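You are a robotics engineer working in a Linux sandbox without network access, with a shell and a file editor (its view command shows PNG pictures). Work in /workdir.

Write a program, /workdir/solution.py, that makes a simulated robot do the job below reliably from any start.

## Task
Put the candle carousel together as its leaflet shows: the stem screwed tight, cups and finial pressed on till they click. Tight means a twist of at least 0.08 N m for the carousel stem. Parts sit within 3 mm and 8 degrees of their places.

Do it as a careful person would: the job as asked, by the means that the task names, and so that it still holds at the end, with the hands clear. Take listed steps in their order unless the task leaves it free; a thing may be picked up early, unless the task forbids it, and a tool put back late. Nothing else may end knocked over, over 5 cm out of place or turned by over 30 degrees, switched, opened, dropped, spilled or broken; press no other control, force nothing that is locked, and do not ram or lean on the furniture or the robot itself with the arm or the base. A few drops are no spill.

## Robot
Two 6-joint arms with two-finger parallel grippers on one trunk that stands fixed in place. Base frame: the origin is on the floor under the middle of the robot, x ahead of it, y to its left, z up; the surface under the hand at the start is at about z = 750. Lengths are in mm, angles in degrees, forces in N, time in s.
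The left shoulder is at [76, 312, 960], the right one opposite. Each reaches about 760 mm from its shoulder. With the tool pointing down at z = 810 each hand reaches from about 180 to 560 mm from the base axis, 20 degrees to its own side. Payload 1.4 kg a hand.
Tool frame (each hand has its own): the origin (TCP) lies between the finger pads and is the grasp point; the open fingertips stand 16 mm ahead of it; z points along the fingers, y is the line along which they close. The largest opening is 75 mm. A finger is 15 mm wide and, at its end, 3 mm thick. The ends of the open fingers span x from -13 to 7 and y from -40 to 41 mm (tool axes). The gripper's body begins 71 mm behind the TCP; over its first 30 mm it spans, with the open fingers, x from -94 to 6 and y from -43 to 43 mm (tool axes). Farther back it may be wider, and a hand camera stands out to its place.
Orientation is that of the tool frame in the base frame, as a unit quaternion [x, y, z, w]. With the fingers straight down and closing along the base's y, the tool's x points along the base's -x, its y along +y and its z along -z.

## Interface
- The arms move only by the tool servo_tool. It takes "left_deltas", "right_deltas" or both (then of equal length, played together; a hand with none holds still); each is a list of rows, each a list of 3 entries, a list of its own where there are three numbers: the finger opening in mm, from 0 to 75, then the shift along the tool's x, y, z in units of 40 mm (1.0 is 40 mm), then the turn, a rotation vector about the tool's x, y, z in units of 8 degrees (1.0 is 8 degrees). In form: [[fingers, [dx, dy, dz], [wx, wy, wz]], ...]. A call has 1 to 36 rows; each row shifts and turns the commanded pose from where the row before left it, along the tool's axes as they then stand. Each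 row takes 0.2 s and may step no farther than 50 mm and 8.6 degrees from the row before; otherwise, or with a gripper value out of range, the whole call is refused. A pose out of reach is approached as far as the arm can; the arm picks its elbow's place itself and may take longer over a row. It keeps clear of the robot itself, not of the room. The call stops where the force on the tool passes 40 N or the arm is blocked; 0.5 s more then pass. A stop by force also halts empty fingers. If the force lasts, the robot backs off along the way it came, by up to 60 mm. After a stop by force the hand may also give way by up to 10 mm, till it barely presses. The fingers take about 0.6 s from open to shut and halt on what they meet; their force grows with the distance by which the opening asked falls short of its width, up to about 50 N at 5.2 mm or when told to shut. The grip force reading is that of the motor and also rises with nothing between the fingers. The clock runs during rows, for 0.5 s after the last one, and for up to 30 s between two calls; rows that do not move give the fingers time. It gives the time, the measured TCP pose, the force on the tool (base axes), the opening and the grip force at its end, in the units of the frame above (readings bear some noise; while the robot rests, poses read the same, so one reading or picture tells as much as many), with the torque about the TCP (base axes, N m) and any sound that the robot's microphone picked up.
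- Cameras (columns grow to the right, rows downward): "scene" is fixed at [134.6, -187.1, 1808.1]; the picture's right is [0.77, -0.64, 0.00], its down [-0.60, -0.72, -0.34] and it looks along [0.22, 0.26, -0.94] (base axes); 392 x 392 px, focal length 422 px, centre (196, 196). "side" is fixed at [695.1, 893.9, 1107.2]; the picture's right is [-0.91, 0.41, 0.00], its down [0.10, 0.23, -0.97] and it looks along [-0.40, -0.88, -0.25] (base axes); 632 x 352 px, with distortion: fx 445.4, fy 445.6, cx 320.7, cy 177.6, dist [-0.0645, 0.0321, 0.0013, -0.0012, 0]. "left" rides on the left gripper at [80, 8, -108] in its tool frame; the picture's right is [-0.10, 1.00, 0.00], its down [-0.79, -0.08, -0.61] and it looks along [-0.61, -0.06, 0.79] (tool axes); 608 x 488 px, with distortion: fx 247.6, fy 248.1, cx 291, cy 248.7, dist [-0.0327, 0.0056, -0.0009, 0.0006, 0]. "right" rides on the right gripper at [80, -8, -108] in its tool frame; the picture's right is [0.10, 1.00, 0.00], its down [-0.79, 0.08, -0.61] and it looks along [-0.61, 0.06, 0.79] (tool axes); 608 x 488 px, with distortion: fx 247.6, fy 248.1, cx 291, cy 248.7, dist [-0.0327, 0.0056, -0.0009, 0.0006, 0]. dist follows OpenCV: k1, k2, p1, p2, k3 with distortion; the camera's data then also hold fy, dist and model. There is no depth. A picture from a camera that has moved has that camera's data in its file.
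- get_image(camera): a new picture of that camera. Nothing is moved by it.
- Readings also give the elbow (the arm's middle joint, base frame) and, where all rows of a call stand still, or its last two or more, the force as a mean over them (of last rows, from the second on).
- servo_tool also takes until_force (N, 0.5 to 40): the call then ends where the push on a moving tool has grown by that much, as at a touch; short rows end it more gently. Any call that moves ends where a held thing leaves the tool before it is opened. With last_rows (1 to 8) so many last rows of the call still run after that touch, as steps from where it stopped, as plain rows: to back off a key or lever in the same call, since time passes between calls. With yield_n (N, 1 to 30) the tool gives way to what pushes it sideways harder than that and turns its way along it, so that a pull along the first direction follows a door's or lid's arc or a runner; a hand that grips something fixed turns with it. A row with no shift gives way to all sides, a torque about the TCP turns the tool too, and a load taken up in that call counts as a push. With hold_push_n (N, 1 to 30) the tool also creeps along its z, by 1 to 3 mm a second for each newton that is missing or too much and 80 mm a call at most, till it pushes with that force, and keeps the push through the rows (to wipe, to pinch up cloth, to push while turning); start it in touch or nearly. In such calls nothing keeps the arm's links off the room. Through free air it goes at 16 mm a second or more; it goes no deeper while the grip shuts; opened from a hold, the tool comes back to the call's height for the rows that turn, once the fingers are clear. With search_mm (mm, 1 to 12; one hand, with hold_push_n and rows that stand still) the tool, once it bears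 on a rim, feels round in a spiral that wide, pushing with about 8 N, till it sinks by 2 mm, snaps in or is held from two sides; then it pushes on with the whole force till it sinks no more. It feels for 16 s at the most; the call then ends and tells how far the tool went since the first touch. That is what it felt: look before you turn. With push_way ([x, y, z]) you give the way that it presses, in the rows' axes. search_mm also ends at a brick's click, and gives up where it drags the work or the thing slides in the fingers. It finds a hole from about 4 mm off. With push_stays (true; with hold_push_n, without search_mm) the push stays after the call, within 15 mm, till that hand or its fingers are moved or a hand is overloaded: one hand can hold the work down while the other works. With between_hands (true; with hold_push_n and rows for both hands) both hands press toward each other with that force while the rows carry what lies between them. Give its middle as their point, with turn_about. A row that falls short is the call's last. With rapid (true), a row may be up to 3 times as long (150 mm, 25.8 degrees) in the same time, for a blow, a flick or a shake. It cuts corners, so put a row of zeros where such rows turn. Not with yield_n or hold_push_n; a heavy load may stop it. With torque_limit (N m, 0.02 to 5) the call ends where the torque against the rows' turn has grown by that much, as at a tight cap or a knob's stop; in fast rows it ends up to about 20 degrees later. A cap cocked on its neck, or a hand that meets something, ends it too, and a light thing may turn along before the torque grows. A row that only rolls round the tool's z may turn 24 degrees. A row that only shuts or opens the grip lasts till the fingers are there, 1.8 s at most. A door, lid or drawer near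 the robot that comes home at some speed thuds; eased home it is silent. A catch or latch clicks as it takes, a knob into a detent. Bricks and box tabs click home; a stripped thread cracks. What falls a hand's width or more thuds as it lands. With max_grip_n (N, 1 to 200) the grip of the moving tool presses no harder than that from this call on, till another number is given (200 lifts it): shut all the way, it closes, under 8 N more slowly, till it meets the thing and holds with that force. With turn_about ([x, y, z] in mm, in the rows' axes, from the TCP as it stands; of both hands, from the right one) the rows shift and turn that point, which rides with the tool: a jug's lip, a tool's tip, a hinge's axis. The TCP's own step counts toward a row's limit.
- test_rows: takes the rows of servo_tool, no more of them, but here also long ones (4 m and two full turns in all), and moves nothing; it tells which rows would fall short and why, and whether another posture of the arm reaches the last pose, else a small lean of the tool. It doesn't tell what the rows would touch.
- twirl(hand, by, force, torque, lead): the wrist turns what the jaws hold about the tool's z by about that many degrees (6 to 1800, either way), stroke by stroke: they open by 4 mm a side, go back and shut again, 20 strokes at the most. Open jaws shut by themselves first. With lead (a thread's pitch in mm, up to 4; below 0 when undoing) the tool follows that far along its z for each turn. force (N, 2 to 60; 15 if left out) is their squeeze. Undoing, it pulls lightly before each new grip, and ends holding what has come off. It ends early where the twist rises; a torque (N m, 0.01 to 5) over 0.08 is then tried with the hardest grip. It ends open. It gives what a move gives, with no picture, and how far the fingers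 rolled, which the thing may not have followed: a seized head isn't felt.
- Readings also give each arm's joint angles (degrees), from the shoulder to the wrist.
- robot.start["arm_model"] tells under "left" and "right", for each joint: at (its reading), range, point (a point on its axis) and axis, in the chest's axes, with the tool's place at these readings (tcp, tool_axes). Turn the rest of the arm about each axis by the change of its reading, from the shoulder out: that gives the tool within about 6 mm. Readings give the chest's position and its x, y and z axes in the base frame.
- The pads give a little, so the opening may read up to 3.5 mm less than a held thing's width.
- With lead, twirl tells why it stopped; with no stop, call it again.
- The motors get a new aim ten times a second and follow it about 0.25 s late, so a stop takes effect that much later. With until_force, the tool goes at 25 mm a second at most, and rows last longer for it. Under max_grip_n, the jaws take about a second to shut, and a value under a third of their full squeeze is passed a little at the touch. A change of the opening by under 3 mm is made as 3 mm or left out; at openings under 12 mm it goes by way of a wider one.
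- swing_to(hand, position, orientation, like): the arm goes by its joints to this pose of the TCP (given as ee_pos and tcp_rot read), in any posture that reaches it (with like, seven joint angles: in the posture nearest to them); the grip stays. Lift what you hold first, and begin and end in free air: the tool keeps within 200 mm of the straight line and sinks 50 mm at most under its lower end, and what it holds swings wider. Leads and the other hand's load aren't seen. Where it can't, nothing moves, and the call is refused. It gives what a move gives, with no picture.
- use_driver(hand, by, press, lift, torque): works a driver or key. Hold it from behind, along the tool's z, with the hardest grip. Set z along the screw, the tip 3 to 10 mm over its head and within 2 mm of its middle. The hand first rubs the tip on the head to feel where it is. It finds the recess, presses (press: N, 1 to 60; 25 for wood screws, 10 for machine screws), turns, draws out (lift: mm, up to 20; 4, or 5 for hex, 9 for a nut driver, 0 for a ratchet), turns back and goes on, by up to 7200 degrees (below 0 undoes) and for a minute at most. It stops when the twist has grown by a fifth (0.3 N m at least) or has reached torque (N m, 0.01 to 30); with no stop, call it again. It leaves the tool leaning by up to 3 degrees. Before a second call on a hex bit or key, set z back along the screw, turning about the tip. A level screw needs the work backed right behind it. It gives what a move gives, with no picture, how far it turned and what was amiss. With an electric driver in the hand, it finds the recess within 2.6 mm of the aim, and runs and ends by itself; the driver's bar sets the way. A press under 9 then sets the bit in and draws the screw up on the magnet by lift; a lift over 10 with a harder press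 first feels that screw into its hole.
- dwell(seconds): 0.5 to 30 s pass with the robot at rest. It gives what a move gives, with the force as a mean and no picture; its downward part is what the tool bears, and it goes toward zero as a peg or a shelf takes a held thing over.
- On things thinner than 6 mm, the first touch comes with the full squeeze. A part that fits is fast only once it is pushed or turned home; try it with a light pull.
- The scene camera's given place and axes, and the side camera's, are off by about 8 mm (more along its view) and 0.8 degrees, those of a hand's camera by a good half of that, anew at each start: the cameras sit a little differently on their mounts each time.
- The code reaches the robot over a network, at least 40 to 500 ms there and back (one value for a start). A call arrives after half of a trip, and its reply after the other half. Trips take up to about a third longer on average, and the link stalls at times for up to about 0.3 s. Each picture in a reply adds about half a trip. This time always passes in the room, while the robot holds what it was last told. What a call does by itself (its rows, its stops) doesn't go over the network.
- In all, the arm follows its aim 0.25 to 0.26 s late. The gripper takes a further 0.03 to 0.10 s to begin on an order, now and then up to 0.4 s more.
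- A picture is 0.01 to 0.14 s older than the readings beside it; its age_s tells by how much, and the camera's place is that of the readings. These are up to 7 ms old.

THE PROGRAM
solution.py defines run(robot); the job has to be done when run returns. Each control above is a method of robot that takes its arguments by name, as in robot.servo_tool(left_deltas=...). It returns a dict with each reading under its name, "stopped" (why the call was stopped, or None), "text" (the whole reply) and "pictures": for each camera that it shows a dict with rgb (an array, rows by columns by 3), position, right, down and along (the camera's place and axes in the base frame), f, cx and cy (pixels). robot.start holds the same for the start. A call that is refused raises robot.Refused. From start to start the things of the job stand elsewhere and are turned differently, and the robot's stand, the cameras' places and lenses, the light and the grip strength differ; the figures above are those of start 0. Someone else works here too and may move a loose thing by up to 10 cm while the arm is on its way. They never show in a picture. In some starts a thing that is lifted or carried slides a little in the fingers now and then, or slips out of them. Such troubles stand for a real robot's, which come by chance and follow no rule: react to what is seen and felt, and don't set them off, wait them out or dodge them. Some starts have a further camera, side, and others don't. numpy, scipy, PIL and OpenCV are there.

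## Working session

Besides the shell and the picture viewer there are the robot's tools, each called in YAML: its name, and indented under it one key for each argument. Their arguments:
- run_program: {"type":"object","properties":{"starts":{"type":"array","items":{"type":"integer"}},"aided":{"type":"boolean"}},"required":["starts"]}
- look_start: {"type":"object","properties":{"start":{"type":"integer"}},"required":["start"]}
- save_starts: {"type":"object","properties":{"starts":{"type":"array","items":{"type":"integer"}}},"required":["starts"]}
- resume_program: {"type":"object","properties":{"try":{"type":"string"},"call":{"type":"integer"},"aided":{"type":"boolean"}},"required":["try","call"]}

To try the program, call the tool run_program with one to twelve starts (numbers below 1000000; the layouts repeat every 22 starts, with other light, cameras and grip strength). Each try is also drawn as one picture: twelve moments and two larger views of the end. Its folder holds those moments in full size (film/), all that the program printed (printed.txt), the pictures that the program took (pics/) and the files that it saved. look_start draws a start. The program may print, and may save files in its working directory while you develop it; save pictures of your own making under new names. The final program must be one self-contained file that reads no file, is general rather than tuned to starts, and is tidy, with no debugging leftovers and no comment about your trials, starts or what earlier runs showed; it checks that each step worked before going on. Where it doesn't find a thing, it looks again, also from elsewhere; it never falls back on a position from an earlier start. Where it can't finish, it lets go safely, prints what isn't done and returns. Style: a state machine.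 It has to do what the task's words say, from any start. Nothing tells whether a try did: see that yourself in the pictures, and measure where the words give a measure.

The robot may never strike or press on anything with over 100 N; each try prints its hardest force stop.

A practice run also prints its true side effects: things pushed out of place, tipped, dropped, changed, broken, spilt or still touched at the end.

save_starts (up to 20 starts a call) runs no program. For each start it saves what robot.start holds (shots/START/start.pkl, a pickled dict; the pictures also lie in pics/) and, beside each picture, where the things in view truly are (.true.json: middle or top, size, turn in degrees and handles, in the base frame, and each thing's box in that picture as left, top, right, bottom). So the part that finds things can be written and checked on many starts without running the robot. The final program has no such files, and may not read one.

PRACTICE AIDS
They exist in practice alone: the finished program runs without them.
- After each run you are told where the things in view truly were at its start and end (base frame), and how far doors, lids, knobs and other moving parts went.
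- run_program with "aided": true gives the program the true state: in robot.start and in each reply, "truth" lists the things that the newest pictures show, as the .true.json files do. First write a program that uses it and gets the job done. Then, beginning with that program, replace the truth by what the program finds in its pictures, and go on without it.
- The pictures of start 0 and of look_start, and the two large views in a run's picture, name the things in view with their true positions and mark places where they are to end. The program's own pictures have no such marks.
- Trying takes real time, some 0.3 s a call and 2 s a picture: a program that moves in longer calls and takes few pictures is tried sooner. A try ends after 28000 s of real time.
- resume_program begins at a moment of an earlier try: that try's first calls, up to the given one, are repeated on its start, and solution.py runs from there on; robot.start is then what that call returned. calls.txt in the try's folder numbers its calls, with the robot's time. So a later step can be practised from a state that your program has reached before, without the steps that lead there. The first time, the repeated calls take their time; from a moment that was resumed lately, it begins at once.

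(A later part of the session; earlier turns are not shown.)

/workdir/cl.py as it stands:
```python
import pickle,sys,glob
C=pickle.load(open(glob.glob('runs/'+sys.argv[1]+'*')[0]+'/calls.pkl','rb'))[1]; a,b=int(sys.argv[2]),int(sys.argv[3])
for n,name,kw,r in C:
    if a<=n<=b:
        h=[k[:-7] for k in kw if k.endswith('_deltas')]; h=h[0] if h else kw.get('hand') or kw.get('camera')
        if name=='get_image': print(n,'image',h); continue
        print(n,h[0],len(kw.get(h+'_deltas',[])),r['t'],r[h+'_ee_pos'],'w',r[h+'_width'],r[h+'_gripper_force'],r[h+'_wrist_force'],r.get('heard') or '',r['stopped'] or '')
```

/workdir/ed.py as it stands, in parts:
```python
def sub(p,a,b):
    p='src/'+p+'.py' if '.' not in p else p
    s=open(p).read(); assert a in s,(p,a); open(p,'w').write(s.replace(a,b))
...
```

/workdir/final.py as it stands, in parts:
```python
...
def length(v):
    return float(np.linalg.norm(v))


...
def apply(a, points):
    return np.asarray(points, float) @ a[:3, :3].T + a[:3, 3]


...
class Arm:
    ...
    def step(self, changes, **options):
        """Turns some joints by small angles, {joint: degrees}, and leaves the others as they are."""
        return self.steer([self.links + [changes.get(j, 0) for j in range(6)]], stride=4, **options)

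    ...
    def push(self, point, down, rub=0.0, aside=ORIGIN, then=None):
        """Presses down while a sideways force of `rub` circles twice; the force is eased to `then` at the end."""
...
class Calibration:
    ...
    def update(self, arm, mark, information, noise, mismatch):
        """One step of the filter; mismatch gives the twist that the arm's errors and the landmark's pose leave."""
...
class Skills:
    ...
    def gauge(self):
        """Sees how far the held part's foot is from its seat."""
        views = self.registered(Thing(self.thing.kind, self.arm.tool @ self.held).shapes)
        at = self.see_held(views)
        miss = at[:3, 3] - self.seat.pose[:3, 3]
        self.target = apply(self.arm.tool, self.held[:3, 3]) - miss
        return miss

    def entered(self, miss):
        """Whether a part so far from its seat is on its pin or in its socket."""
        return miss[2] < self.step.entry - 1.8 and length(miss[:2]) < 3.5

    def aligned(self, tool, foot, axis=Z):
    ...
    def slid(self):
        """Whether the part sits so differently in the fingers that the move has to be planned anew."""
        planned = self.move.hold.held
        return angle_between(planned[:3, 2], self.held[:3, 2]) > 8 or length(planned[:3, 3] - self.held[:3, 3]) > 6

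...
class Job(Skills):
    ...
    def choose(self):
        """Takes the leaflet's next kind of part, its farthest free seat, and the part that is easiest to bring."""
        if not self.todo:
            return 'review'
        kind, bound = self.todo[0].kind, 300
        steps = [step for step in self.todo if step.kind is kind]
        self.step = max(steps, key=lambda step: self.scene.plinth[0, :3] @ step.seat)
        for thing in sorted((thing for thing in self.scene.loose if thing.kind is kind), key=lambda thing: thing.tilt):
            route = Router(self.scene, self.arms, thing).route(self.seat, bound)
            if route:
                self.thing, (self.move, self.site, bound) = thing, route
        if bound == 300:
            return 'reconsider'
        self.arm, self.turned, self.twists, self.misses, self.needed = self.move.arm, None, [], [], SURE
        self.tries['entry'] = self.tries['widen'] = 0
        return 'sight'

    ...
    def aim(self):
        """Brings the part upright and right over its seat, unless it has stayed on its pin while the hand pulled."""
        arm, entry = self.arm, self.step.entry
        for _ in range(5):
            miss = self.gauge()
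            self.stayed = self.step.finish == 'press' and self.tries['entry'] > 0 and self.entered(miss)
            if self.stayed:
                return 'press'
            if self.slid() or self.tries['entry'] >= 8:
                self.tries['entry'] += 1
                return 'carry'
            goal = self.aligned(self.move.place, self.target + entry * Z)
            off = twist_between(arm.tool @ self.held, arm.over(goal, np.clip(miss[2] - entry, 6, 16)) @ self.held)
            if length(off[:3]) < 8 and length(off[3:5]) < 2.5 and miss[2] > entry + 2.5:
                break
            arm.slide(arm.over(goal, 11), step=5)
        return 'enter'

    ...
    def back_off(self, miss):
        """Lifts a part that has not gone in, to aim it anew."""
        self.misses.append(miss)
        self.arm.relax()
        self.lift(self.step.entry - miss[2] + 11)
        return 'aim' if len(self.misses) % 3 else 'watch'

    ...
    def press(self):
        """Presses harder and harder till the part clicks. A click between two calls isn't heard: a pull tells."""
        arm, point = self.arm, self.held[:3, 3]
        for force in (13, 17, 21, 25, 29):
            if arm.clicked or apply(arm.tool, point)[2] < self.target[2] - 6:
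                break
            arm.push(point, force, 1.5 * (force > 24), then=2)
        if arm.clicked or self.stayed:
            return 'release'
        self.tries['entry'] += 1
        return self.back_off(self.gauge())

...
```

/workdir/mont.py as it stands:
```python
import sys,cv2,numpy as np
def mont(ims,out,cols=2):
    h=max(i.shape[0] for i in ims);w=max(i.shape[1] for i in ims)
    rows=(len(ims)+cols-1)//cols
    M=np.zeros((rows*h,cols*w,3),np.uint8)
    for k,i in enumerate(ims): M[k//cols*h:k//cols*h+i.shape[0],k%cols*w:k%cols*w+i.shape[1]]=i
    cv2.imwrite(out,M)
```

```bash
cd /workdir; cat ed.py; python - <<'E'
from ed import *
sub('h_job','''        arm, entry = self.arm, self.step.entry
        for _ in range(5):
            miss = self.gauge()
            self.stayed = self.step.finish == 'press' and self.tries['entry'] > 0 and self.entered(miss)
            if self.stayed:
                return 'press'
            if self.slid()''','''        arm, entry = self.arm, self.step.entry
        for look in range(5):
            miss = self.gauge()
            pulled = self.step.finish == 'press' and self.tries['entry'] > 0 and look == 0
            self.stayed = pulled and self.entered(miss, 9)
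            if self.stayed:
                return 'press'
            if self.slid()''')
sub('h_job','''    def entered(self, miss):
        """Whether a part so far from its seat is on its pin or in its socket."""
        return miss[2] < self.step.entry - 1.8 and length(miss[:2]) < 3.5
''','''    def entered(self, miss, play=3.5):
        """Whether a part so far from its seat is on its pin or in its socket."""
        return miss[2] < self.step.entry - 1.8 and length(miss[:2]) < play
''')
sub('h_job','''        arm, point = self.arm, self.held[:3, 3]
        for force in (13, 17, 21, 25, 29):
            if arm.clicked or apply(arm.tool, point)[2] < self.target[2] - 6:
                break
            arm.push(point, force, 1.5 * (force > 24), then=2)
''','''        arm, point, again = self.arm, self.held[:3, 3], self.tries['pull'] > 0 and not self.stayed
        for force in (13, 17, 21) + (25,) * self.stayed + (25, 29) * again:
            if arm.clicked or apply(arm.tool, point)[2] < self.target[2] - 6:
                break
            arm.push(point, force, 1.5 * (again and force > 24), then=2)
''')
sub('h_job','''        self.tries['entry'] += 1
        return self.back_off(self.gauge())
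''','''        self.tries.update(('entry', 'pull'))
        return self.back_off(self.gauge())
''')
sub('h_job',"self.tries['entry'] = self.tries['widen'] = 0","self.tries['entry'] = self.tries['pull'] = self.tries['widen'] = 0")
E
sed -n 1,240p src/f_scene.py
```

```text
def sub(p,a,b):
    p='src/'+p+'.py' if '.' not in p else p
    s=open(p).read(); assert a in s,(p,a); open(p,'w').write(s.replace(a,b))
def between(p,a,b,new):
    p='src/'+p+'.py' if '.' not in p else p
    s=open(p).read(); i=s.index(a); j=s.index(b,i+1) if b else len(s); open(p,'w').write(s[:i]+new+s[j:])
# ---------------------------------------------------------------- the scene

class Hold:
    """One way to have a part between the fingers: its pose `held` in the tool frame, gripped at `point`.

    A crude hold only serves to bring the part to a free place on the table.
    """

    def __init__(self, held, point, opening, cost=0.0, crude=False):
        self.held, self.point, self.opening, self.cost, self.crude = held, point, opening, cost, crude

    def tools(self, at, spins=np.arange(0, 360, 10)):
        """The poses of the tool, all round the part's axis, that have this hold on it."""
        about = np.tile(np.eye(4), (len(spins), 1, 1))
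        about[:, :3, :3] = Rotation.from_rotvec(np.outer(spins, Z), degrees=True).as_matrix()
        return at @ about @ inverse(self.held)


class Kind:
    """A kind of loose part. It is gripped on `band`, a span of heights, and can lie at the tilts `rests`.

    Its `middle` is the point of its axis that stands out most in a picture.
    """

    def __init__(self, shapes, middle, band, weight, squeeze, rests):
        self.shape, self.band, self.weight, self.squeeze, self.rests = shapes[0], band, weight, squeeze, rests
        self.name, self.members = self.shape.name, [(shape, pose()) for shape in shapes]
        self.points = np.vstack([shape.points for shape in shapes])
        self.width = 2 * float(np.interp(np.mean(band), self.shape.profile[1:-1, 1], self.shape.profile[1:-1, 0]))
        self.reach = max(shape.radius for shape in shapes)
        self.girth = 0.65 * self.reach
        self.middle, self.opening = Z * middle, round(self.width) + 12

    def holds(self):
        """The holds that give the pads enough of the band and keep the fingers off the rest."""
        closed, holds = Hand('left', self.width), []
        wider = self.points[np.linalg.norm(self.points[:, :2], axis=1) > self.width / 2 + 1]
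        line = np.outer(np.linspace(*self.band, 30), Z)
        heights = np.mean(self.band) + np.array([0, 0.25]) * min(np.ptp(self.band), 16)
        for lean, height, ahead in itertools.product(range(-150, 151, 10), heights, (2, 7, 10, 13)):
            axes, point = tool_axes(0, lean).T, np.array([-1.0, 0, ahead])
            hold = Hold(pose(point - axes[:, 2] * height, axes), point, self.opening)
            pad = apply(hold.held, line) + Y * (self.width / 2 + 1.2)
            touch = np.ptp(self.band) * np.mean([closed.distance(pad + short * Z) < 0 for short in (0, 2, 4)])
            spare = closed.distance(apply(hold.held, wider)).min() if len(wider) else 9
            if touch > 4 and spare > 0.8 and apply(hold.held, self.points)[:, 2].min() > -48:
                hold.cost = 60 / touch + 12 * np.exp(-spare / 1.5) + 0.15 * ahead
                holds.append(hold)
        return holds

    @functools.cache
    def pinches(self, tipped):
        """The crude holds, from any side, on a part that is tipped by so many degrees."""
        pinches = []
        for skew, tilt, ahead in itertools.product(range(0, 360, 15), range(-20, 51, 10), (10, 13)):
            axes, point = tool_axes(skew, tilt).T @ turn(Y * tipped), np.array([-1.0, 0, ahead])
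            held = pose(point - axes @ self.points.mean(axis=0), axes)
            x, y, _ = apply(held, self.points).T
            between = y[(x > -16) & (x < 8)]
            if np.ptp(between) < 66:
                held = shifted(held, -Y * (between.min() + between.max()) / 2)
                cost = 2.5 * (ahead - 9) + 6 * np.sin(np.radians(2 * skew)) ** 2
                pinches.append(Hold(held, point, min(round(np.ptp(between)) + 12, 75), cost, True))
        return pinches

    def rest(self, tilt):
        """The nearest tilt at which the part can lie."""
        return min(self.rests, key=lambda rest: abs(rest - tilt))

    def resting(self, middle, ground, tilt, direction):
        """Its pose with its middle over a point, tipped by tilt toward a bearing, on the ground."""
        axes = turn(Z * direction) @ turn(Y * tilt)
        foot = np.asarray(middle, float)[:2] - (axes @ self.middle)[:2]
        lowest = (self.shape.profile @ [-np.sin(np.radians(tilt)), np.cos(np.radians(tilt))]).min()
        return pose(np.r_[foot, ground - lowest], axes)

    def fit(self, views, at, others, shift=4.0, search=False):
        """Fits a part that rests near a pose; a candle may lean in its rack."""
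        lying, axes = at[2, 2] < 0.9, turn(Z * bearing(at[:3, 2]))
        if lying:
            turns = [0.01, 6 if self is CUPS else 2, 12]
        else:
            turns = [2, 2, 8] if self is WHEELS else [0.3, 0.3, 0.01]
        fit = Fit(views, self.members, at, [shift, shift, 2, *turns], axes, others, search=search)
        if self is CANDLES and not lying and fit.merit < 0.55:
            leaning = Fit(views, self.members, at, [shift, shift, 2, 6, 6, 0.01], axes, others, search=search)
            return leaning if leaning.merit > fit.merit + 0.1 else fit
        return fit

    def clarity(self, views, at, others):
        """How clearly the views show a part at a pose, if each of them may be a little off."""
        spread = [1, 1, 1, 0.3, 0.3, 0.01]
        fits = [Fit([view], self.members, at, spread, others=others, reaches=(3, 1.5)) for view in views]
        return np.average([fit.merit for fit in fits], weights=[1 - 10 / (len(fit.hits) + 10.1) for fit in fits])


STEMS = Kind([STEM, NEEDLE], 103, (96, 111), 1.3, 200, (0, 90))
CUPS = Kind([CUP, SOCKET], 14, (12.5, 28), 0.5, 200, (0, 59, 111))
TREES = Kind([TREE], 26, (2, 24), 0.1, 30, (0, 90))
CANDLES = Kind([CANDLE], 32, (32, 54), 0.1, 20, (0, 90))
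WHEELS = Kind([WHEEL, BLADES], 10, (8.5, 20), 0.4, 30, (0,))
FINIALS = Kind([FINIAL], 13, (1, 15.3), 0.1, 200, (0, 90))


class Thing:
    """One part; the pose of a fitted part is relative to the plinth."""

    def __init__(self, kind, at, step=None):
        self.kind, self.pose, self.step, self.merit = kind, at, step, 0.0

    @property
    def middle(self):
        return apply(self.pose, self.kind.middle)

    @property
    def axis(self):
        return apply(self.pose, np.outer(np.linspace(0.3, 0.7, 5), self.kind.shape.height * Z))

    @property
    def tilt(self):
        return angle_between(self.pose[:3, 2], Z)

    @property
    def shapes(self):
        return [(shape, self.pose) for shape, _ in self.kind.members]

    @property
    def pinches(self):
        return self.kind.pinches(round(self.tilt, -1)) if self.tilt > 30 else []


class Scene:
    """What stands on the table: fixtures, loose parts, and the plinth with the parts fitted to it."""

    LIMB, ARM_GAP, LIMB_GAP, GRAZE = 42, 22, 38, 1.5
    TRUNK = [(Block((140, 450), 200), pose([45, 0, 880])), (Block((70, 70), 1200), pose([-50, 0, 2000])),
             (Block((60, 60), 200), pose([60, 300, 1010])), (Block((60, 60), 200), pose([60, -300, 1010]))]

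    def __init__(self, calibration):
        self.calibration, self.loose, self.fitted, self.sheet = calibration, [], [], None
        self.floor, self.slack = TABLE_Z, 0.0

    @property
    def plinth(self):
        return self.calibration.marks.get('plinth')

    @property
    def fixtures(self):
        """The boards, the rack of the candles and the leaflet, each with its pose."""
        if self.sheet is None:
            return []
        candles, trimmings = (self.calibration.marks[mark] for mark in BOARDS)
        return [(BOARD, candles), (BOARD, trimmings), (RACK, candles @ RACK_PLACE), (SHEET, self.sheet)]

    @property
    def assembly(self):
        """The shapes on the plinth, each with its pose on it."""
        taken = [thing.pose[:2, 3] for thing in self.fitted]
        bare = [(pin, at) for pin, at in BARE_PLINTH if all(length(at[:2, 3] - place) > 9 for place in taken)]
        return bare + [placed for thing in self.fitted for placed in thing.shapes]

    @property
    def features(self):
        """The shapes on the plinth that tell its pose; the wheel's blades turn freely."""
        return [(shape, at) for shape, at in self.assembly if shape is not BLADES]

    def shapes(self, without=None):
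        """All shapes with their poses in the base frame."""
        return ([(shape, self.plinth @ at) for shape, at in self.assembly if self.plinth is not None]
                + [placed for thing in self.loose if thing is not without for placed in thing.shapes])

    def screens(self, without=None):
        """All that may hide something."""
        return self.shapes(without) + self.fixtures + [(PLINTH, shifted(self.plinth, -Z))]

    def beside_plinth(self, points):
        return np.linalg.norm(points[..., :2] - self.plinth[:2, 3], axis=-1) - PLINTH.radius - 2

    def above_ground(self, points):
        """How far each point is from the table, the fixtures, the plinth and the robot's trunk."""
        gaps = [block.distance(apply(inverse(at), points)) for block, at in self.fixtures + self.TRUNK]
        if self.plinth is not None:
            gaps.append(np.maximum(self.beside_plinth(points), points[:, 2] - PLINTH_Z))
        return np.min(gaps + [points[:, 2] - self.floor], axis=0)

    def ground(self, places, margin=0):
        """The height of the table, or of what lies on it within a margin, at each place."""
        heights = np.where(self.beside_plinth(places) < margin, PLINTH_Z, TABLE_Z)
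        for block, at in self.fixtures[:3]:
            aside = (np.abs(apply(inverse(at), places)) - block.high)[..., :2].max(axis=-1)
            heights = np.maximum(heights, at[2, 3] * (aside < margin))
        return heights

    def propped(self, kind, place, tilt, direction):
        """The pose in which a lying part comes to rest on the edges under it, from a tilt on."""
        def laid(angle):
            at = kind.resting(place, 0, angle, direction)
            points = apply(at, kind.points)
            at = shifted(at, (self.ground(points) - points[:, 2]).max() * Z)
            return apply(at, kind.points).mean(axis=0)[2], angle, at

        best = laid(tilt)
        for way in (3, -3):
            while abs(best[1] - tilt) < 30 and laid(best[1] + way)[0] < best[0]:
                best = laid(best[1] + way)
        return best[2]

    def grounded(self, kind, at):
        """The pose, raised if it has the part a little sunk into what it rests on."""
        sunk = self.ground(apply(at, kind.middle)) - apply(at, kind.points)[:, 2].min()
        return shifted(at, sunk * Z) if 0 < sunk < 7 else at

    def has_room(self, thing):
        """Whether the thing keeps out of the other parts, and well away from those of its own colour."""
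        others = self.loose + [Thing(other.kind, self.plinth @ other.pose) for other in self.fitted]
        room = lambda a, b: a.girth + b.girth if a.shape.colour == b.shape.colour else (a.width + b.width) / 4
        return all(cdist(thing.axis, other.axis).min() > room(thing.kind, other.kind) for other in others)

    def obstacles(self, without=None, arms=()):
        """Points to keep away from, each with a radius; arms are (arm, joints) pairs."""
        balls = [np.c_[apply(at, shape.points), np.full(len(shape.points), 0.5)] for shape, at in self.shapes(without)]
        for arm, joints in arms:
            hand, limb = apply(arm.errors.tool(joints), arm.body.points[::2]), arm.chain.limb(joints)
            balls += [np.c_[hand, np.full(len(hand), self.ARM_GAP)],
                      np.c_[limb, np.full(len(limb), self.LIMB + self.LIMB_GAP)]]
        return np.vstack(balls + [np.zeros((1, 4))])

    def clearance(self, hand, tool, obstacles, limb=None):
        """How far the hand, and the limb behind it, are from the ground and from the obstacles."""
        local = apply(inverse(tool), obstacles[:, :3])
        near = (np.abs(local - [10, 0, -50]) < [150, 110, 190] + obstacles[:, 3:]).all(axis=1)
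        gap = min(self.above_ground(apply(tool, hand.points) + self.GRAZE * Z).min(), 40)
        if near.any():
            gap = min(gap, (hand.distance(local[near]) - obstacles[near, 3]).min())
        high = obstacles[obstacles[:, 2] > 850]
        if limb is not None and len(high):
            gap = min(gap, (cdist(limb, high[:, :3]) - high[:, 3]).min() - self.LIMB)
        return gap + self.slack
```

```bash
cd /workdir; cat runs/041_start126/printed.txt | cut -c1-170; grep -n "choose\|grip\|above\|laid\|: " runs/040_start104/out.txt | tail -30 | cut -c1-200; echo; grep -n "choose\|grip\|above\|laid\|: " runs/042_start126/out.txt | tail -30 | cut -c1-200; cat snap.py
```

```text
The stem is tight after 1512 degrees, at a twist of 0.23 N m.
Fitted: stem
Fitted: cup
Fitted: cup
Fitted: cup
Fitted: cup
Fitted: tree
Fitted: tree
Fitted: candle
Fitted: candle
Fitted: candle
Fitted: candle
Fitted: vane wheel
grasp: the finial is lost
grasp: stopped in row 6 (right hand): the force on the tool passed its limit at 40 N (the readings are from after the stop); the commanded pose is now the measured one
grasp: the finial is lost
grasp: stopped in row 2 (right hand): the force on the tool passed its limit at 40 N (the readings are from after the stop); the commanded pose is now the measured one
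grasp: stopped in row 2 (right hand): the force on the tool passed its limit at 40 N (the readings are from after the stop); the commanded pose is now the measured one
grasp: stopped in row 4 (right hand): the held thing left the tool; the commanded pose is now the measured one
grasp: stopped in row 3 (right hand): the held thing left the tool; the commanded pose is now the measured one
grasp: the finial is lost
Fitted: finial
The carousel is put together.

270:679  above 0.77 [ 4.8  0.1  2.3  0.7 -0.   0. ] T [512, 325, 798] 90 0 P [518, 50] -82
271:684 grip 11.6 17.9 
280:Fitted: candle
284:709 > choose cpu 189
285:709 choose candle [413. 385. 797.] 0 l c6 l-19 a2 0/20>29/19 seat 6 
290:714  above 0.79 [ 3.6 -0.1 -1.   0.1  0.   0. ] T [422, 375, 798] 90 0 P [519, 50] -82
291:719 grip 11.6 19.8 
300:Fitted: candle
304:744 > choose cpu 203
305:744 choose vane wheel [ 469. -139.  777.] 1 l c17 l-50 a10 -38/50>-1/49 seat 17 
311:749  above 0.54 [-3.2  0.3 -2.2  0.2 -0.1  0.1] T [467, -145, 776] -90 0 P [519, 50] -82
312:757 grip 14.3 27.6 
325:Fitted: vane wheel
329:795 > choose cpu 222
330:795 choose finial [ 381. -231.  760.] 89 r c43 l-80 a13 26/31>-90/9 [320. -73. 758.] 115 
335:802  above 0.81 [-1.9 -1.4  0.8  0.   0.  -1. ] T [379, -238, 758] -171 90 P [518, 51] -82
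336:grasp: the fingers have missed the finial
340:818 > choose cpu 237
341:818 choose finial [ 379. -226.  758.] 89 r c27 l-92 a13 0/19>-97/2 [320.  73. 758.] 107 
345:821 > choose cpu 254
352:825 > choose cpu 260
353:825 choose finial [ 387. -227.  769.] 91 r c41 l-59 a10 62/36>29/59 seat 41 
359:829  above 0.67 [-1.3  0.4 -0.2  0.2  0.   0.8] T [393, -236, 758] 1 90 P [518, 51] -82
360:grasp: the fingers have missed the finial
364:846 > choose cpu 262
365:846 choose finial [ 390. -226.  763.] 91 r c52 l-70 a13 39/36>49/69 seat 52 
371:851  above 0.78 [-0.7  0.5 -0.7  0.6  0.   2.1] T [398, -236, 758] 0 90 P [518, 51] -82
372:866 grip 14.6 50.0 
383:Fitted: finial
384:889 > choose cpu 275
from lg import *
import core
exec(open('aid.py').read().split('def experiment')[0].replace('def note','def _note').replace('def mark','def _mark'))
core.note=lambda *a,**k:None; core.desc=desc; core.mark=lambda *a:None
def job(run,n,state=None):
    L=Log(run); e=[e for e in L.snaps if e.get('n')==n and state in (None,e['state'])][0]
    class R: pass
    return revive(e['job'],R),L
def views_between(J,L,a,b):
    C=pickle.load(open(L.d+'/calls.pkl','rb'))[1]; k=-1; out=[]
    for n,name,kw,r in C:
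        if name=='get_image': k+=1
        if n>b: break
        if n>=a and name!='get_image':
            for arm in J.arms: arm.read(r,False)
        if n>=a and name=='get_image':
            arm=J.arms[kw['camera']=='right']; v=View({**arm.lens,'rgb':cv2.imread(L.files[k])[...,::-1]},arm.camera,[(x.hand,x.tool) for x in (arm,arm.partner)]); v.arm,v.links,v.n=arm,arm.links,n; out.append(v)
    return outgrep: runs/040_start104/out.txt: No such file or directory
```

View /workdir/runs/042_start126/film.png

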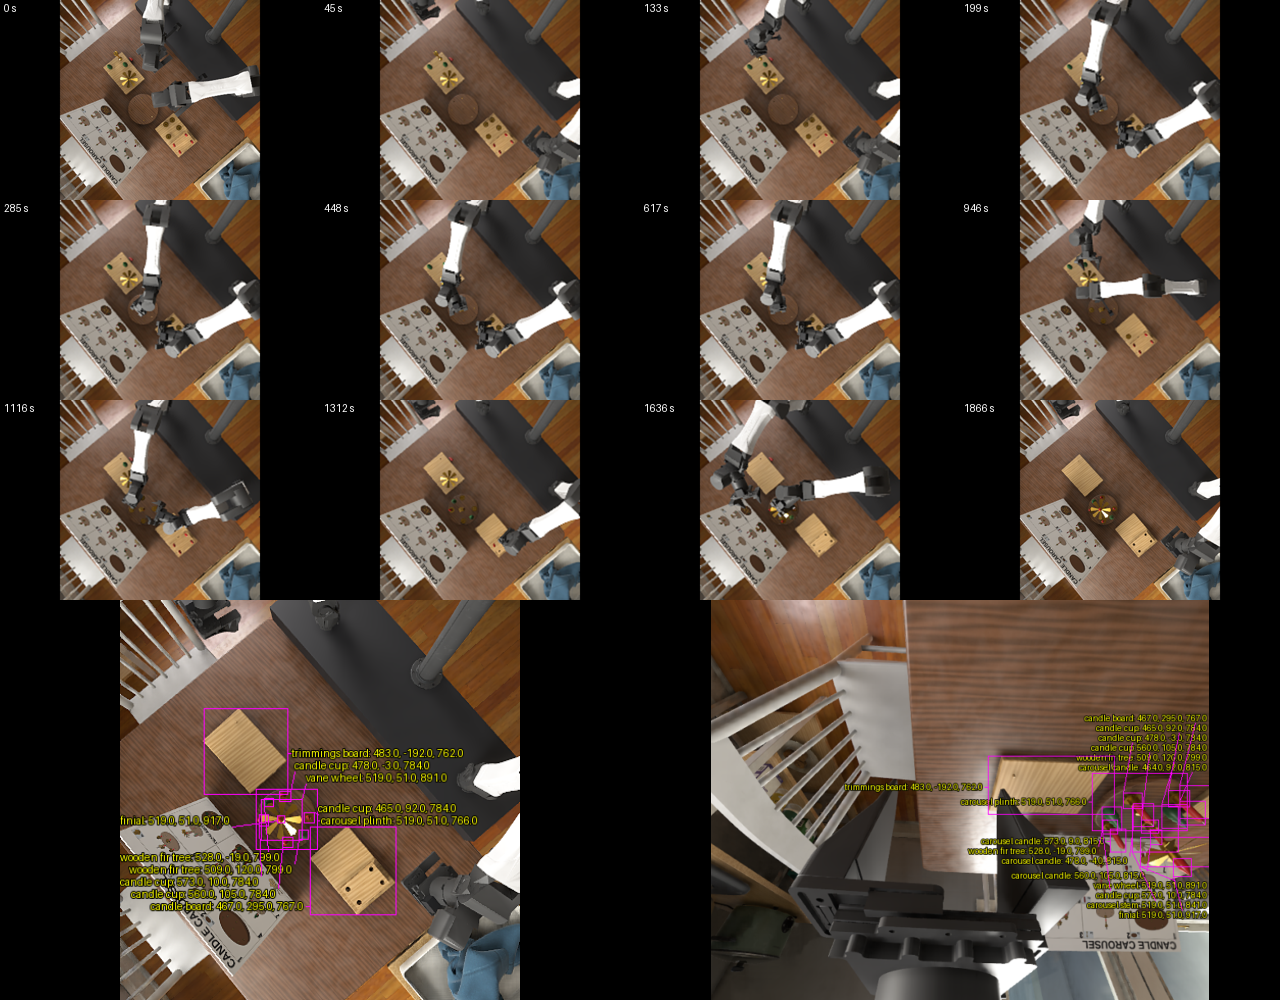

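```bash
cd /workdir; python cl.py 042_start126 795 818; cat pm.py; python pm.py 042_start126 797 801 817 820; sed -n 329,372p runs/042_start126/out.txt | cut -c1-160
```

```text
795 image left
796 l 0 1636.4 [509.7, 47.4, 946.9] w 28.4 0.1 [0.2, 0.3, -0.8]  
797 l 25 1642.0 [309.2, 398.7, 995.9] w 28.4 0.0 [-1.2, -0.6, 0.8]  
798 r 20 1646.8 [377.0, -217.3, 815.1] w 74.8 0.1 [0.8, 0.4, -0.6]  
799 image right
800 r 36 1655.4 [375.1, -231.9, 802.9] w 27.8 0.2 [0.0, 0.2, 1.0]  
801 r 5 1657.0 [375.4, -231.2, 803.0] w 27.8 0.0 [0.2, 0.1, -1.3]  
802 image right
803 r 8 1659.4 [380.5, -231.3, 779.0] w 27.8 0.2 [0.6, 0.0, -0.4]  
804 r 8 1661.5 [374.7, -231.0, 770.0] w 27.8 0.1 [-0.6, -0.7, -0.4]  
805 r 2 1662.5 [375.8, -230.2, 770.0] w 27.8 0.0 [1.1, 0.1, 1.0]  
806 r 2 1663.5 [377.3, -230.1, 769.6] w 27.8 0.6 [0.0, -1.2, 0.6]  
807 r 2 1664.4 [377.9, -230.1, 769.6] w 27.8 0.2 [-2.2, -1.0, 2.7]  
808 r 2 1665.4 [377.6, -229.4, 769.5] w 27.8 0.5 [-3.9, -1.8, 4.8]  
809 r 2 1666.4 [377.6, -229.2, 769.6] w 27.8 0.2 [-3.6, -3.4, 6.1]  
810 r 2 1667.3 [377.6, -229.3, 769.6] w 27.8 0.3 [-2.5, -3.1, 4.9]  
811 r 2 1668.3 [377.7, -229.3, 769.6] w 27.8 0.3 [-3.6, -3.4, 5.8]  
812 r 6 1670.1 [377.7, -229.3, 769.4] w 27.8 0.0 [-4.8, -4.1, 9.9]  
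813 r 8 1672.2 [383.1, -225.0, 775.6] w 0.0 38.3 [-0.8, 0.3, 1.6]  
814 l 3 1673.4 [310.1, 399.2, 995.8] w 28.4 0.0 [-0.9, 0.3, 0.1]  
815 r 3 1674.6 [383.3, -224.5, 776.0] w 0.0 39.0 [-1.6, -0.3, 1.8]  
816 r 3 1675.8 [386.5, -223.3, 778.8] w 28.1 0.2 [-0.7, 0.9, 1.3]  
817 r 0 1676.5 [386.6, -223.6, 779.0] w 28.1 0.0 [1.5, 0.4, 0.1]  
818 r 11 1679.3 [391.4, -224.6, 821.7] w 28.1 0.1 [-0.1, -0.1, 0.5]  
import sys,glob,cv2,os,numpy as np
from mont import mont
d='runs/'+sys.argv[1]
calls=[l.split() for l in open(d+'/calls.txt')]
gets=[(int(c[0]),c[1]) for c in calls if c[3]=='get_image']
pics=sorted(p for p in glob.glob(d+'/pics/*.png') if not os.path.basename(p).startswith('000'))
assert len(pics)==len(gets),(len(pics),len(gets))
m={g[0]:(p,g[1]) for g,p in zip(gets,pics)}
ims=[]
for a in sys.argv[2:]:
    p,t=m[int(a)]; im=cv2.imread(p); cv2.putText(im,'%s %ss %s'%(a,t,os.path.basename(p)),(5,18),0,0.6,(0,255,255),2); ims.append(im)
mont(ims,'v1.png',3 if len(ims)>4 else 2)
795 > choose cpu 222
795 choose finial [ 381. -231.  760.] 89 r c43 l-80 a13 26/31>-90/9 [320. -73. 758.] 115 
795 > sight cpu 236
799  target finial 0.78 [-2.4  4.8  0.3  0.3  0.   1.7] T [379, -238, 758] -171 90 P [518, 51] -82
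799 > grasp cpu 236
802 anchor trimmings board 0.8 [ 2.8  2.7 -2.8 -0.4  0.3  0.3] 
802  above 0.81 [-1.9 -1.4  0.8  0.   0.  -1. ] T [379, -238, 758] -171 90 P [518, 51] -82
grasp: the fingers have missed the finial
813 > recover cpu 237
815 > withdraw cpu 237
818 > search cpu 237
818 > choose cpu 237
818 choose finial [ 379. -226.  758.] 89 r c27 l-92 a13 0/19>-97/2 [320.  73. 758.] 107 
818 > sight cpu 253
821 anchor trimmings board 0.79 [ 8.   6.8 -0.3  0.2  0.1  1.7] 
821  target finial 0.67 [12.3  0.5  0.4 -0.6 -0.1 -7.8] T [393, -236, 758] 1 90 P [518, 51] -82
821 > choose cpu 254
821 > reconsider cpu 258
821 > search cpu 258
825 anchor trimmings board 0.77 [ 5.4  1.9 -1.5 -0.2  0.8  0.4] 
825 anchor plinth 0.8 [-4.1  0.1 -0.  -0.3 -0.   0.6] 
825 anchor trimmings board 0.85 [ 0.9  1.3 -3.3 -0.2  0.9  0.4] 
825 found finial 0.71 [ 387. -227.  769.] 91 
825 > choose cpu 260
825 choose finial [ 387. -227.  769.] 91 r c41 l-59 a10 62/36>29/59 seat 41 
825 > sight cpu 261
827 anchor trimmings board 0.88 [ 1.4 -0.7 -1.3 -0.2  0.6 -0.2] 
827  target finial 0.71 [ 3.1  0.2 -2.2 -0.4 -0.  -2.1] T [393, -236, 758] 1 90 P [518, 51] -82
827 > grasp cpu 262
829 anchor trimmings board 0.88 [ 2.4  0.3 -1.5 -0.2  0.5  0.1] 
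829  above 0.67 [-1.3  0.4 -0.2  0.2  0.   0.8] T [393, -236, 758] 1 90 P [518, 51] -82
grasp: the fingers have missed the finial
842 > recover cpu 262
844 > withdraw cpu 262
846 > search cpu 262
846 > choose cpu 262
846 choose finial [ 390. -226.  763.] 91 r c52 l-70 a13 39/36>49/69 seat 52 
846 > sight cpu 265
849 anchor trimmings board 0.88 [ 5.2  1.8 -0.6 -0.   0.5  0.1] 
849  target finial 0.73 [ 5.7 -0.2 -2.  -0.  -0.  -0.5] T [398, -236, 758] 0 90 P [518, 51] -82
849 > grasp cpu 266
851 anchor trimmings board 0.83 [ 3.9  2.3 -1.3 -0.2  0.4  0.4] 
851  above 0.78 [-0.7  0.5 -0.7  0.6  0.   2.1] T [398, -236, 758] 0 90 P [518, 51] -82
866 grip 14.6 50.0 Traceback (most recent call last):
  File "/workdir/pm.py", line 11, in <module>
    p,t=m[int(a)]; im=cv2.imread(p); cv2.putText(im,'%s %ss %s'%(a,t,os.path.basename(p)),(5,18),0,0.6,(0,255,255),2); ims.append(im)
        ~^^^^^^^^
KeyError: 797
```

```bash
cd /workdir; python pm.py 042_start126 799 802 821 829
```

```text
(no output)
```

View /workdir/v1.png

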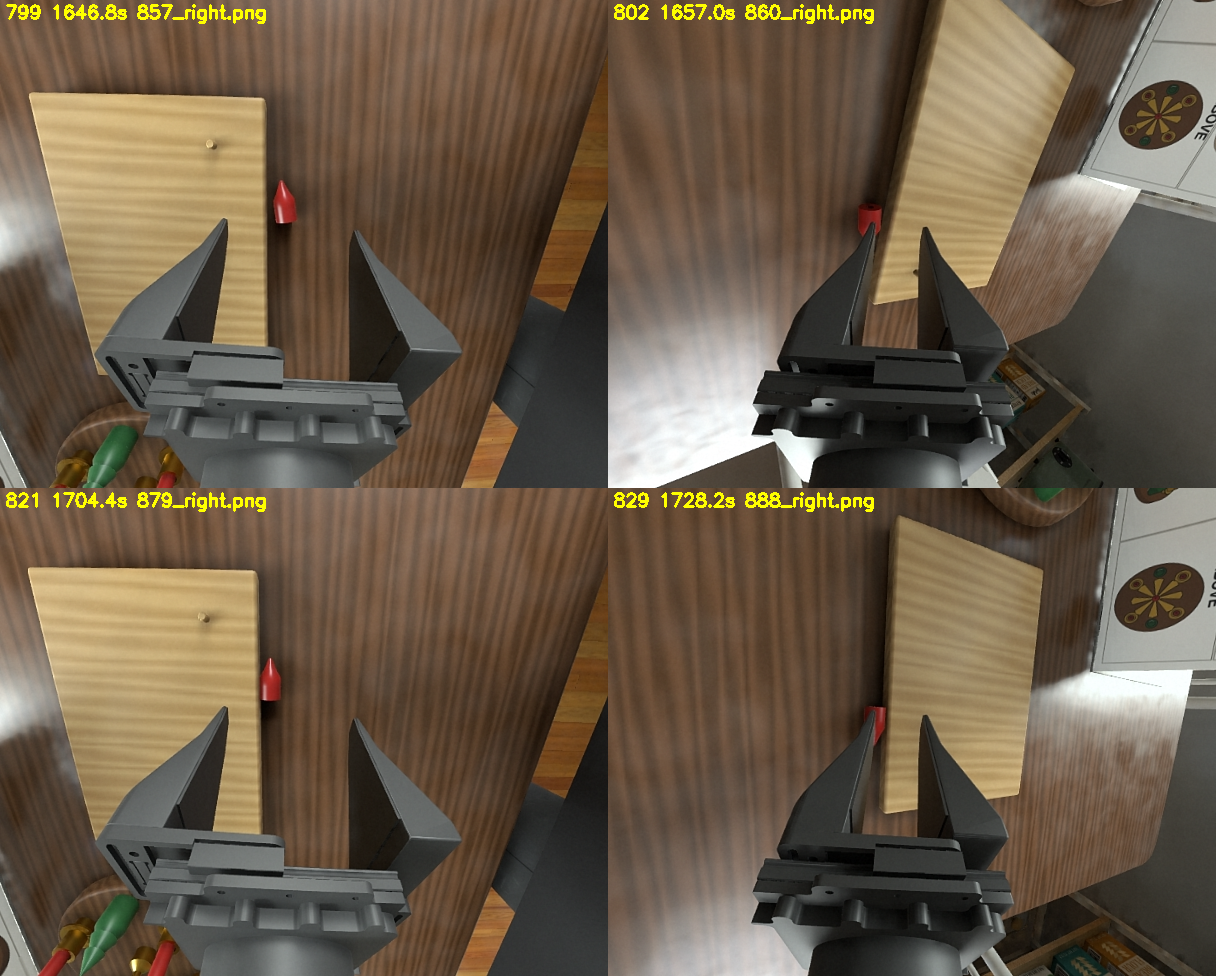

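```bash
cd /workdir; grep get_image runs/041_start126/calls.txt | tail -48 | awk '{printf "%s ",$1}'; echo; tail -3 runs/041_start126/calls.txt; ls runs | grep 104; cat runs/*_start104/printed.txt | tail; tail -40 runs/039_start104/out.txt | cut -c1-160
```

```text
705 706 710 711 714 716 726 727 737 738 741 742 746 747 752 754 772 774 776 779 788 791 825 827 829 831 840 842 852 854 877 879 881 883 901 903 906 908 926 928 930 932 945 946 951 952 959 962 
961 2139.2 s servo_tool
962 2139.3 s get_image
963 2145.1 s servo_tool
038_start104tail: cannot open 'runs/039_start104/out.txt' for reading: No such file or directory
```

```bash
cd /workdir; python pm.py 041_start126 776 779 791 831 842 854 883 908 932; python - <<'E'
import cv2
im=cv2.imread('/workdir/v1.png'); print(im.shape)
E
tail -50 runs/038_start104/out.txt | cut -c1-160
```

```text
(1464, 1824, 3)
812 > release cpu 265
815 > inspect cpu 265
817 check vane wheel 0.43 181 [-2.1  0.6 -0.2 -0.5 -0.7 -0.3] T [518, 48, 891] -62 0 P [518, 48] -83
817 > search cpu 265
817 > choose cpu 265
817 choose finial [ 378. -230.  761.] 90 r c69 l-70 a13 46/35>28/69 seat 69 
817 > sight cpu 273
821 anchor trimmings board 0.83 [ 1.   4.5 -0.1  0.   0.3  0.6] 
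821  target finial 0.72 [ 0.   2.8  0.7 -0.  -0.   0.5] T [379, -238, 758] -171 90 P [518, 48] -83
821 > grasp cpu 274
823 anchor trimmings board 0.79 [ 1.4  1.  -0.7 -0.4  0.2  0.2] 
823  above 0.7 [-1.6 -0.8  0.   0.5  0.1 -1.3] T [379, -238, 758] -171 90 P [518, 48] -83
grasp: the fingers have missed the finial
837 > recover cpu 275
842 > search cpu 275
842 > choose cpu 275
842 choose finial [ 379. -228.  759.] 91 r c26 l-87 a13 31/10>165/9 [320.  73. 758.] 107 
842 > sight cpu 293
844 anchor trimmings board 0.93 [ 6.2  2.3 -0.4 -0.   0.1  0.3] 
844  target finial 0.0 [0. 0. 0. 0. 0. 0.] T [294, -244, 758] 7 90 P [518, 48] -83
844 > search cpu 293
848 anchor trimmings board 0.94 [ 5.2  2.7  0.5  0.3 -0.  -0. ] 
848 anchor trimmings board 0.89 [-0.1  1.5 -2.   0.1  0.7  0.8] 
848 found finial 0.72 [ 293. -235.  759.] 91 
848 > choose cpu 294
848 choose finial [ 293. -235.  759.] 91 r c43 l-59 a13 98/30>28/59 seat 43 
848 > sight cpu 295
850  target finial 0.76 [-0.3 -1.6  2.   0.   0.   0. ] T [294, -244, 758] 7 90 P [518, 48] -83
850 > grasp cpu 296
852 anchor trimmings board 0.82 [ 1.4 -0.5 -0.9 -0.1  0.4  0. ] 
852  above 0.78 [-0.6  0.8  1.4  0.1  0.  -0.2] T [294, -244, 758] 7 90 P [518, 48] -83
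860 grip 0.7 14.7 50.1 
861 > carry cpu 297
863 > watch cpu 297
866 hover m [0.79 0.74 0.47] miss [ 4.29  4.51 25.1 ] lean [-2.57 -0.27] own [-2.3  0.4  0.5] T [522, 52, 941] 124 3 P [518, 48] -83
872 trim 0.12 [ 0.49  0.57 17.24] 
876 landed m [0.79 0.73 0.43] miss [-0.86 -0.49  1.91] lean [0.6 2.2] own [-2.1 -1.  -0.5] T [517, 48, 919] 125 1 P [518, 48] -83
876 > press cpu 306
877 press 13 [-0.36  0.08  1.79] None None 
878 press 17 [0.09 0.48 0.43] None snap 
878 > release cpu 306
881 > choose cpu 306
881 > review cpu 306
888 check tree 0.74 122 [-0.3 -1.   1.   0.5  0.9 -0. ] T [527, -21, 799] -91 0 P [518, 48] -83
888 check tree 0.8 122 [-0.4  0.  -0.1  0.2  1.4 -0. ] T [509, 118, 799] -91 0 P [518, 48] -83
888 check candle 0.77 75 [ 0.4 -0.1  0.9  0.6 -0.7 -0. ] T [571, 7, 815] 43 0 P [518, 48] -83
888 check candle 0.69 71 [-0.  -1.2  1.  -0.3  0.9 -0. ] T [560, 102, 815] 59 0 P [518, 48] -83
888 check candle 0.85 144 [ 0.1 -0.9  1.7  0.5  0.5  0. ] T [477, -5, 815] 48 0 P [518, 48] -83
888 check candle 0.85 140 [ 0.7 -1.7  0.4 -0.9  0.2  0. ] T [465, 90, 815] 108 0 P [518, 48] -83
end cpu 313.222040748
```

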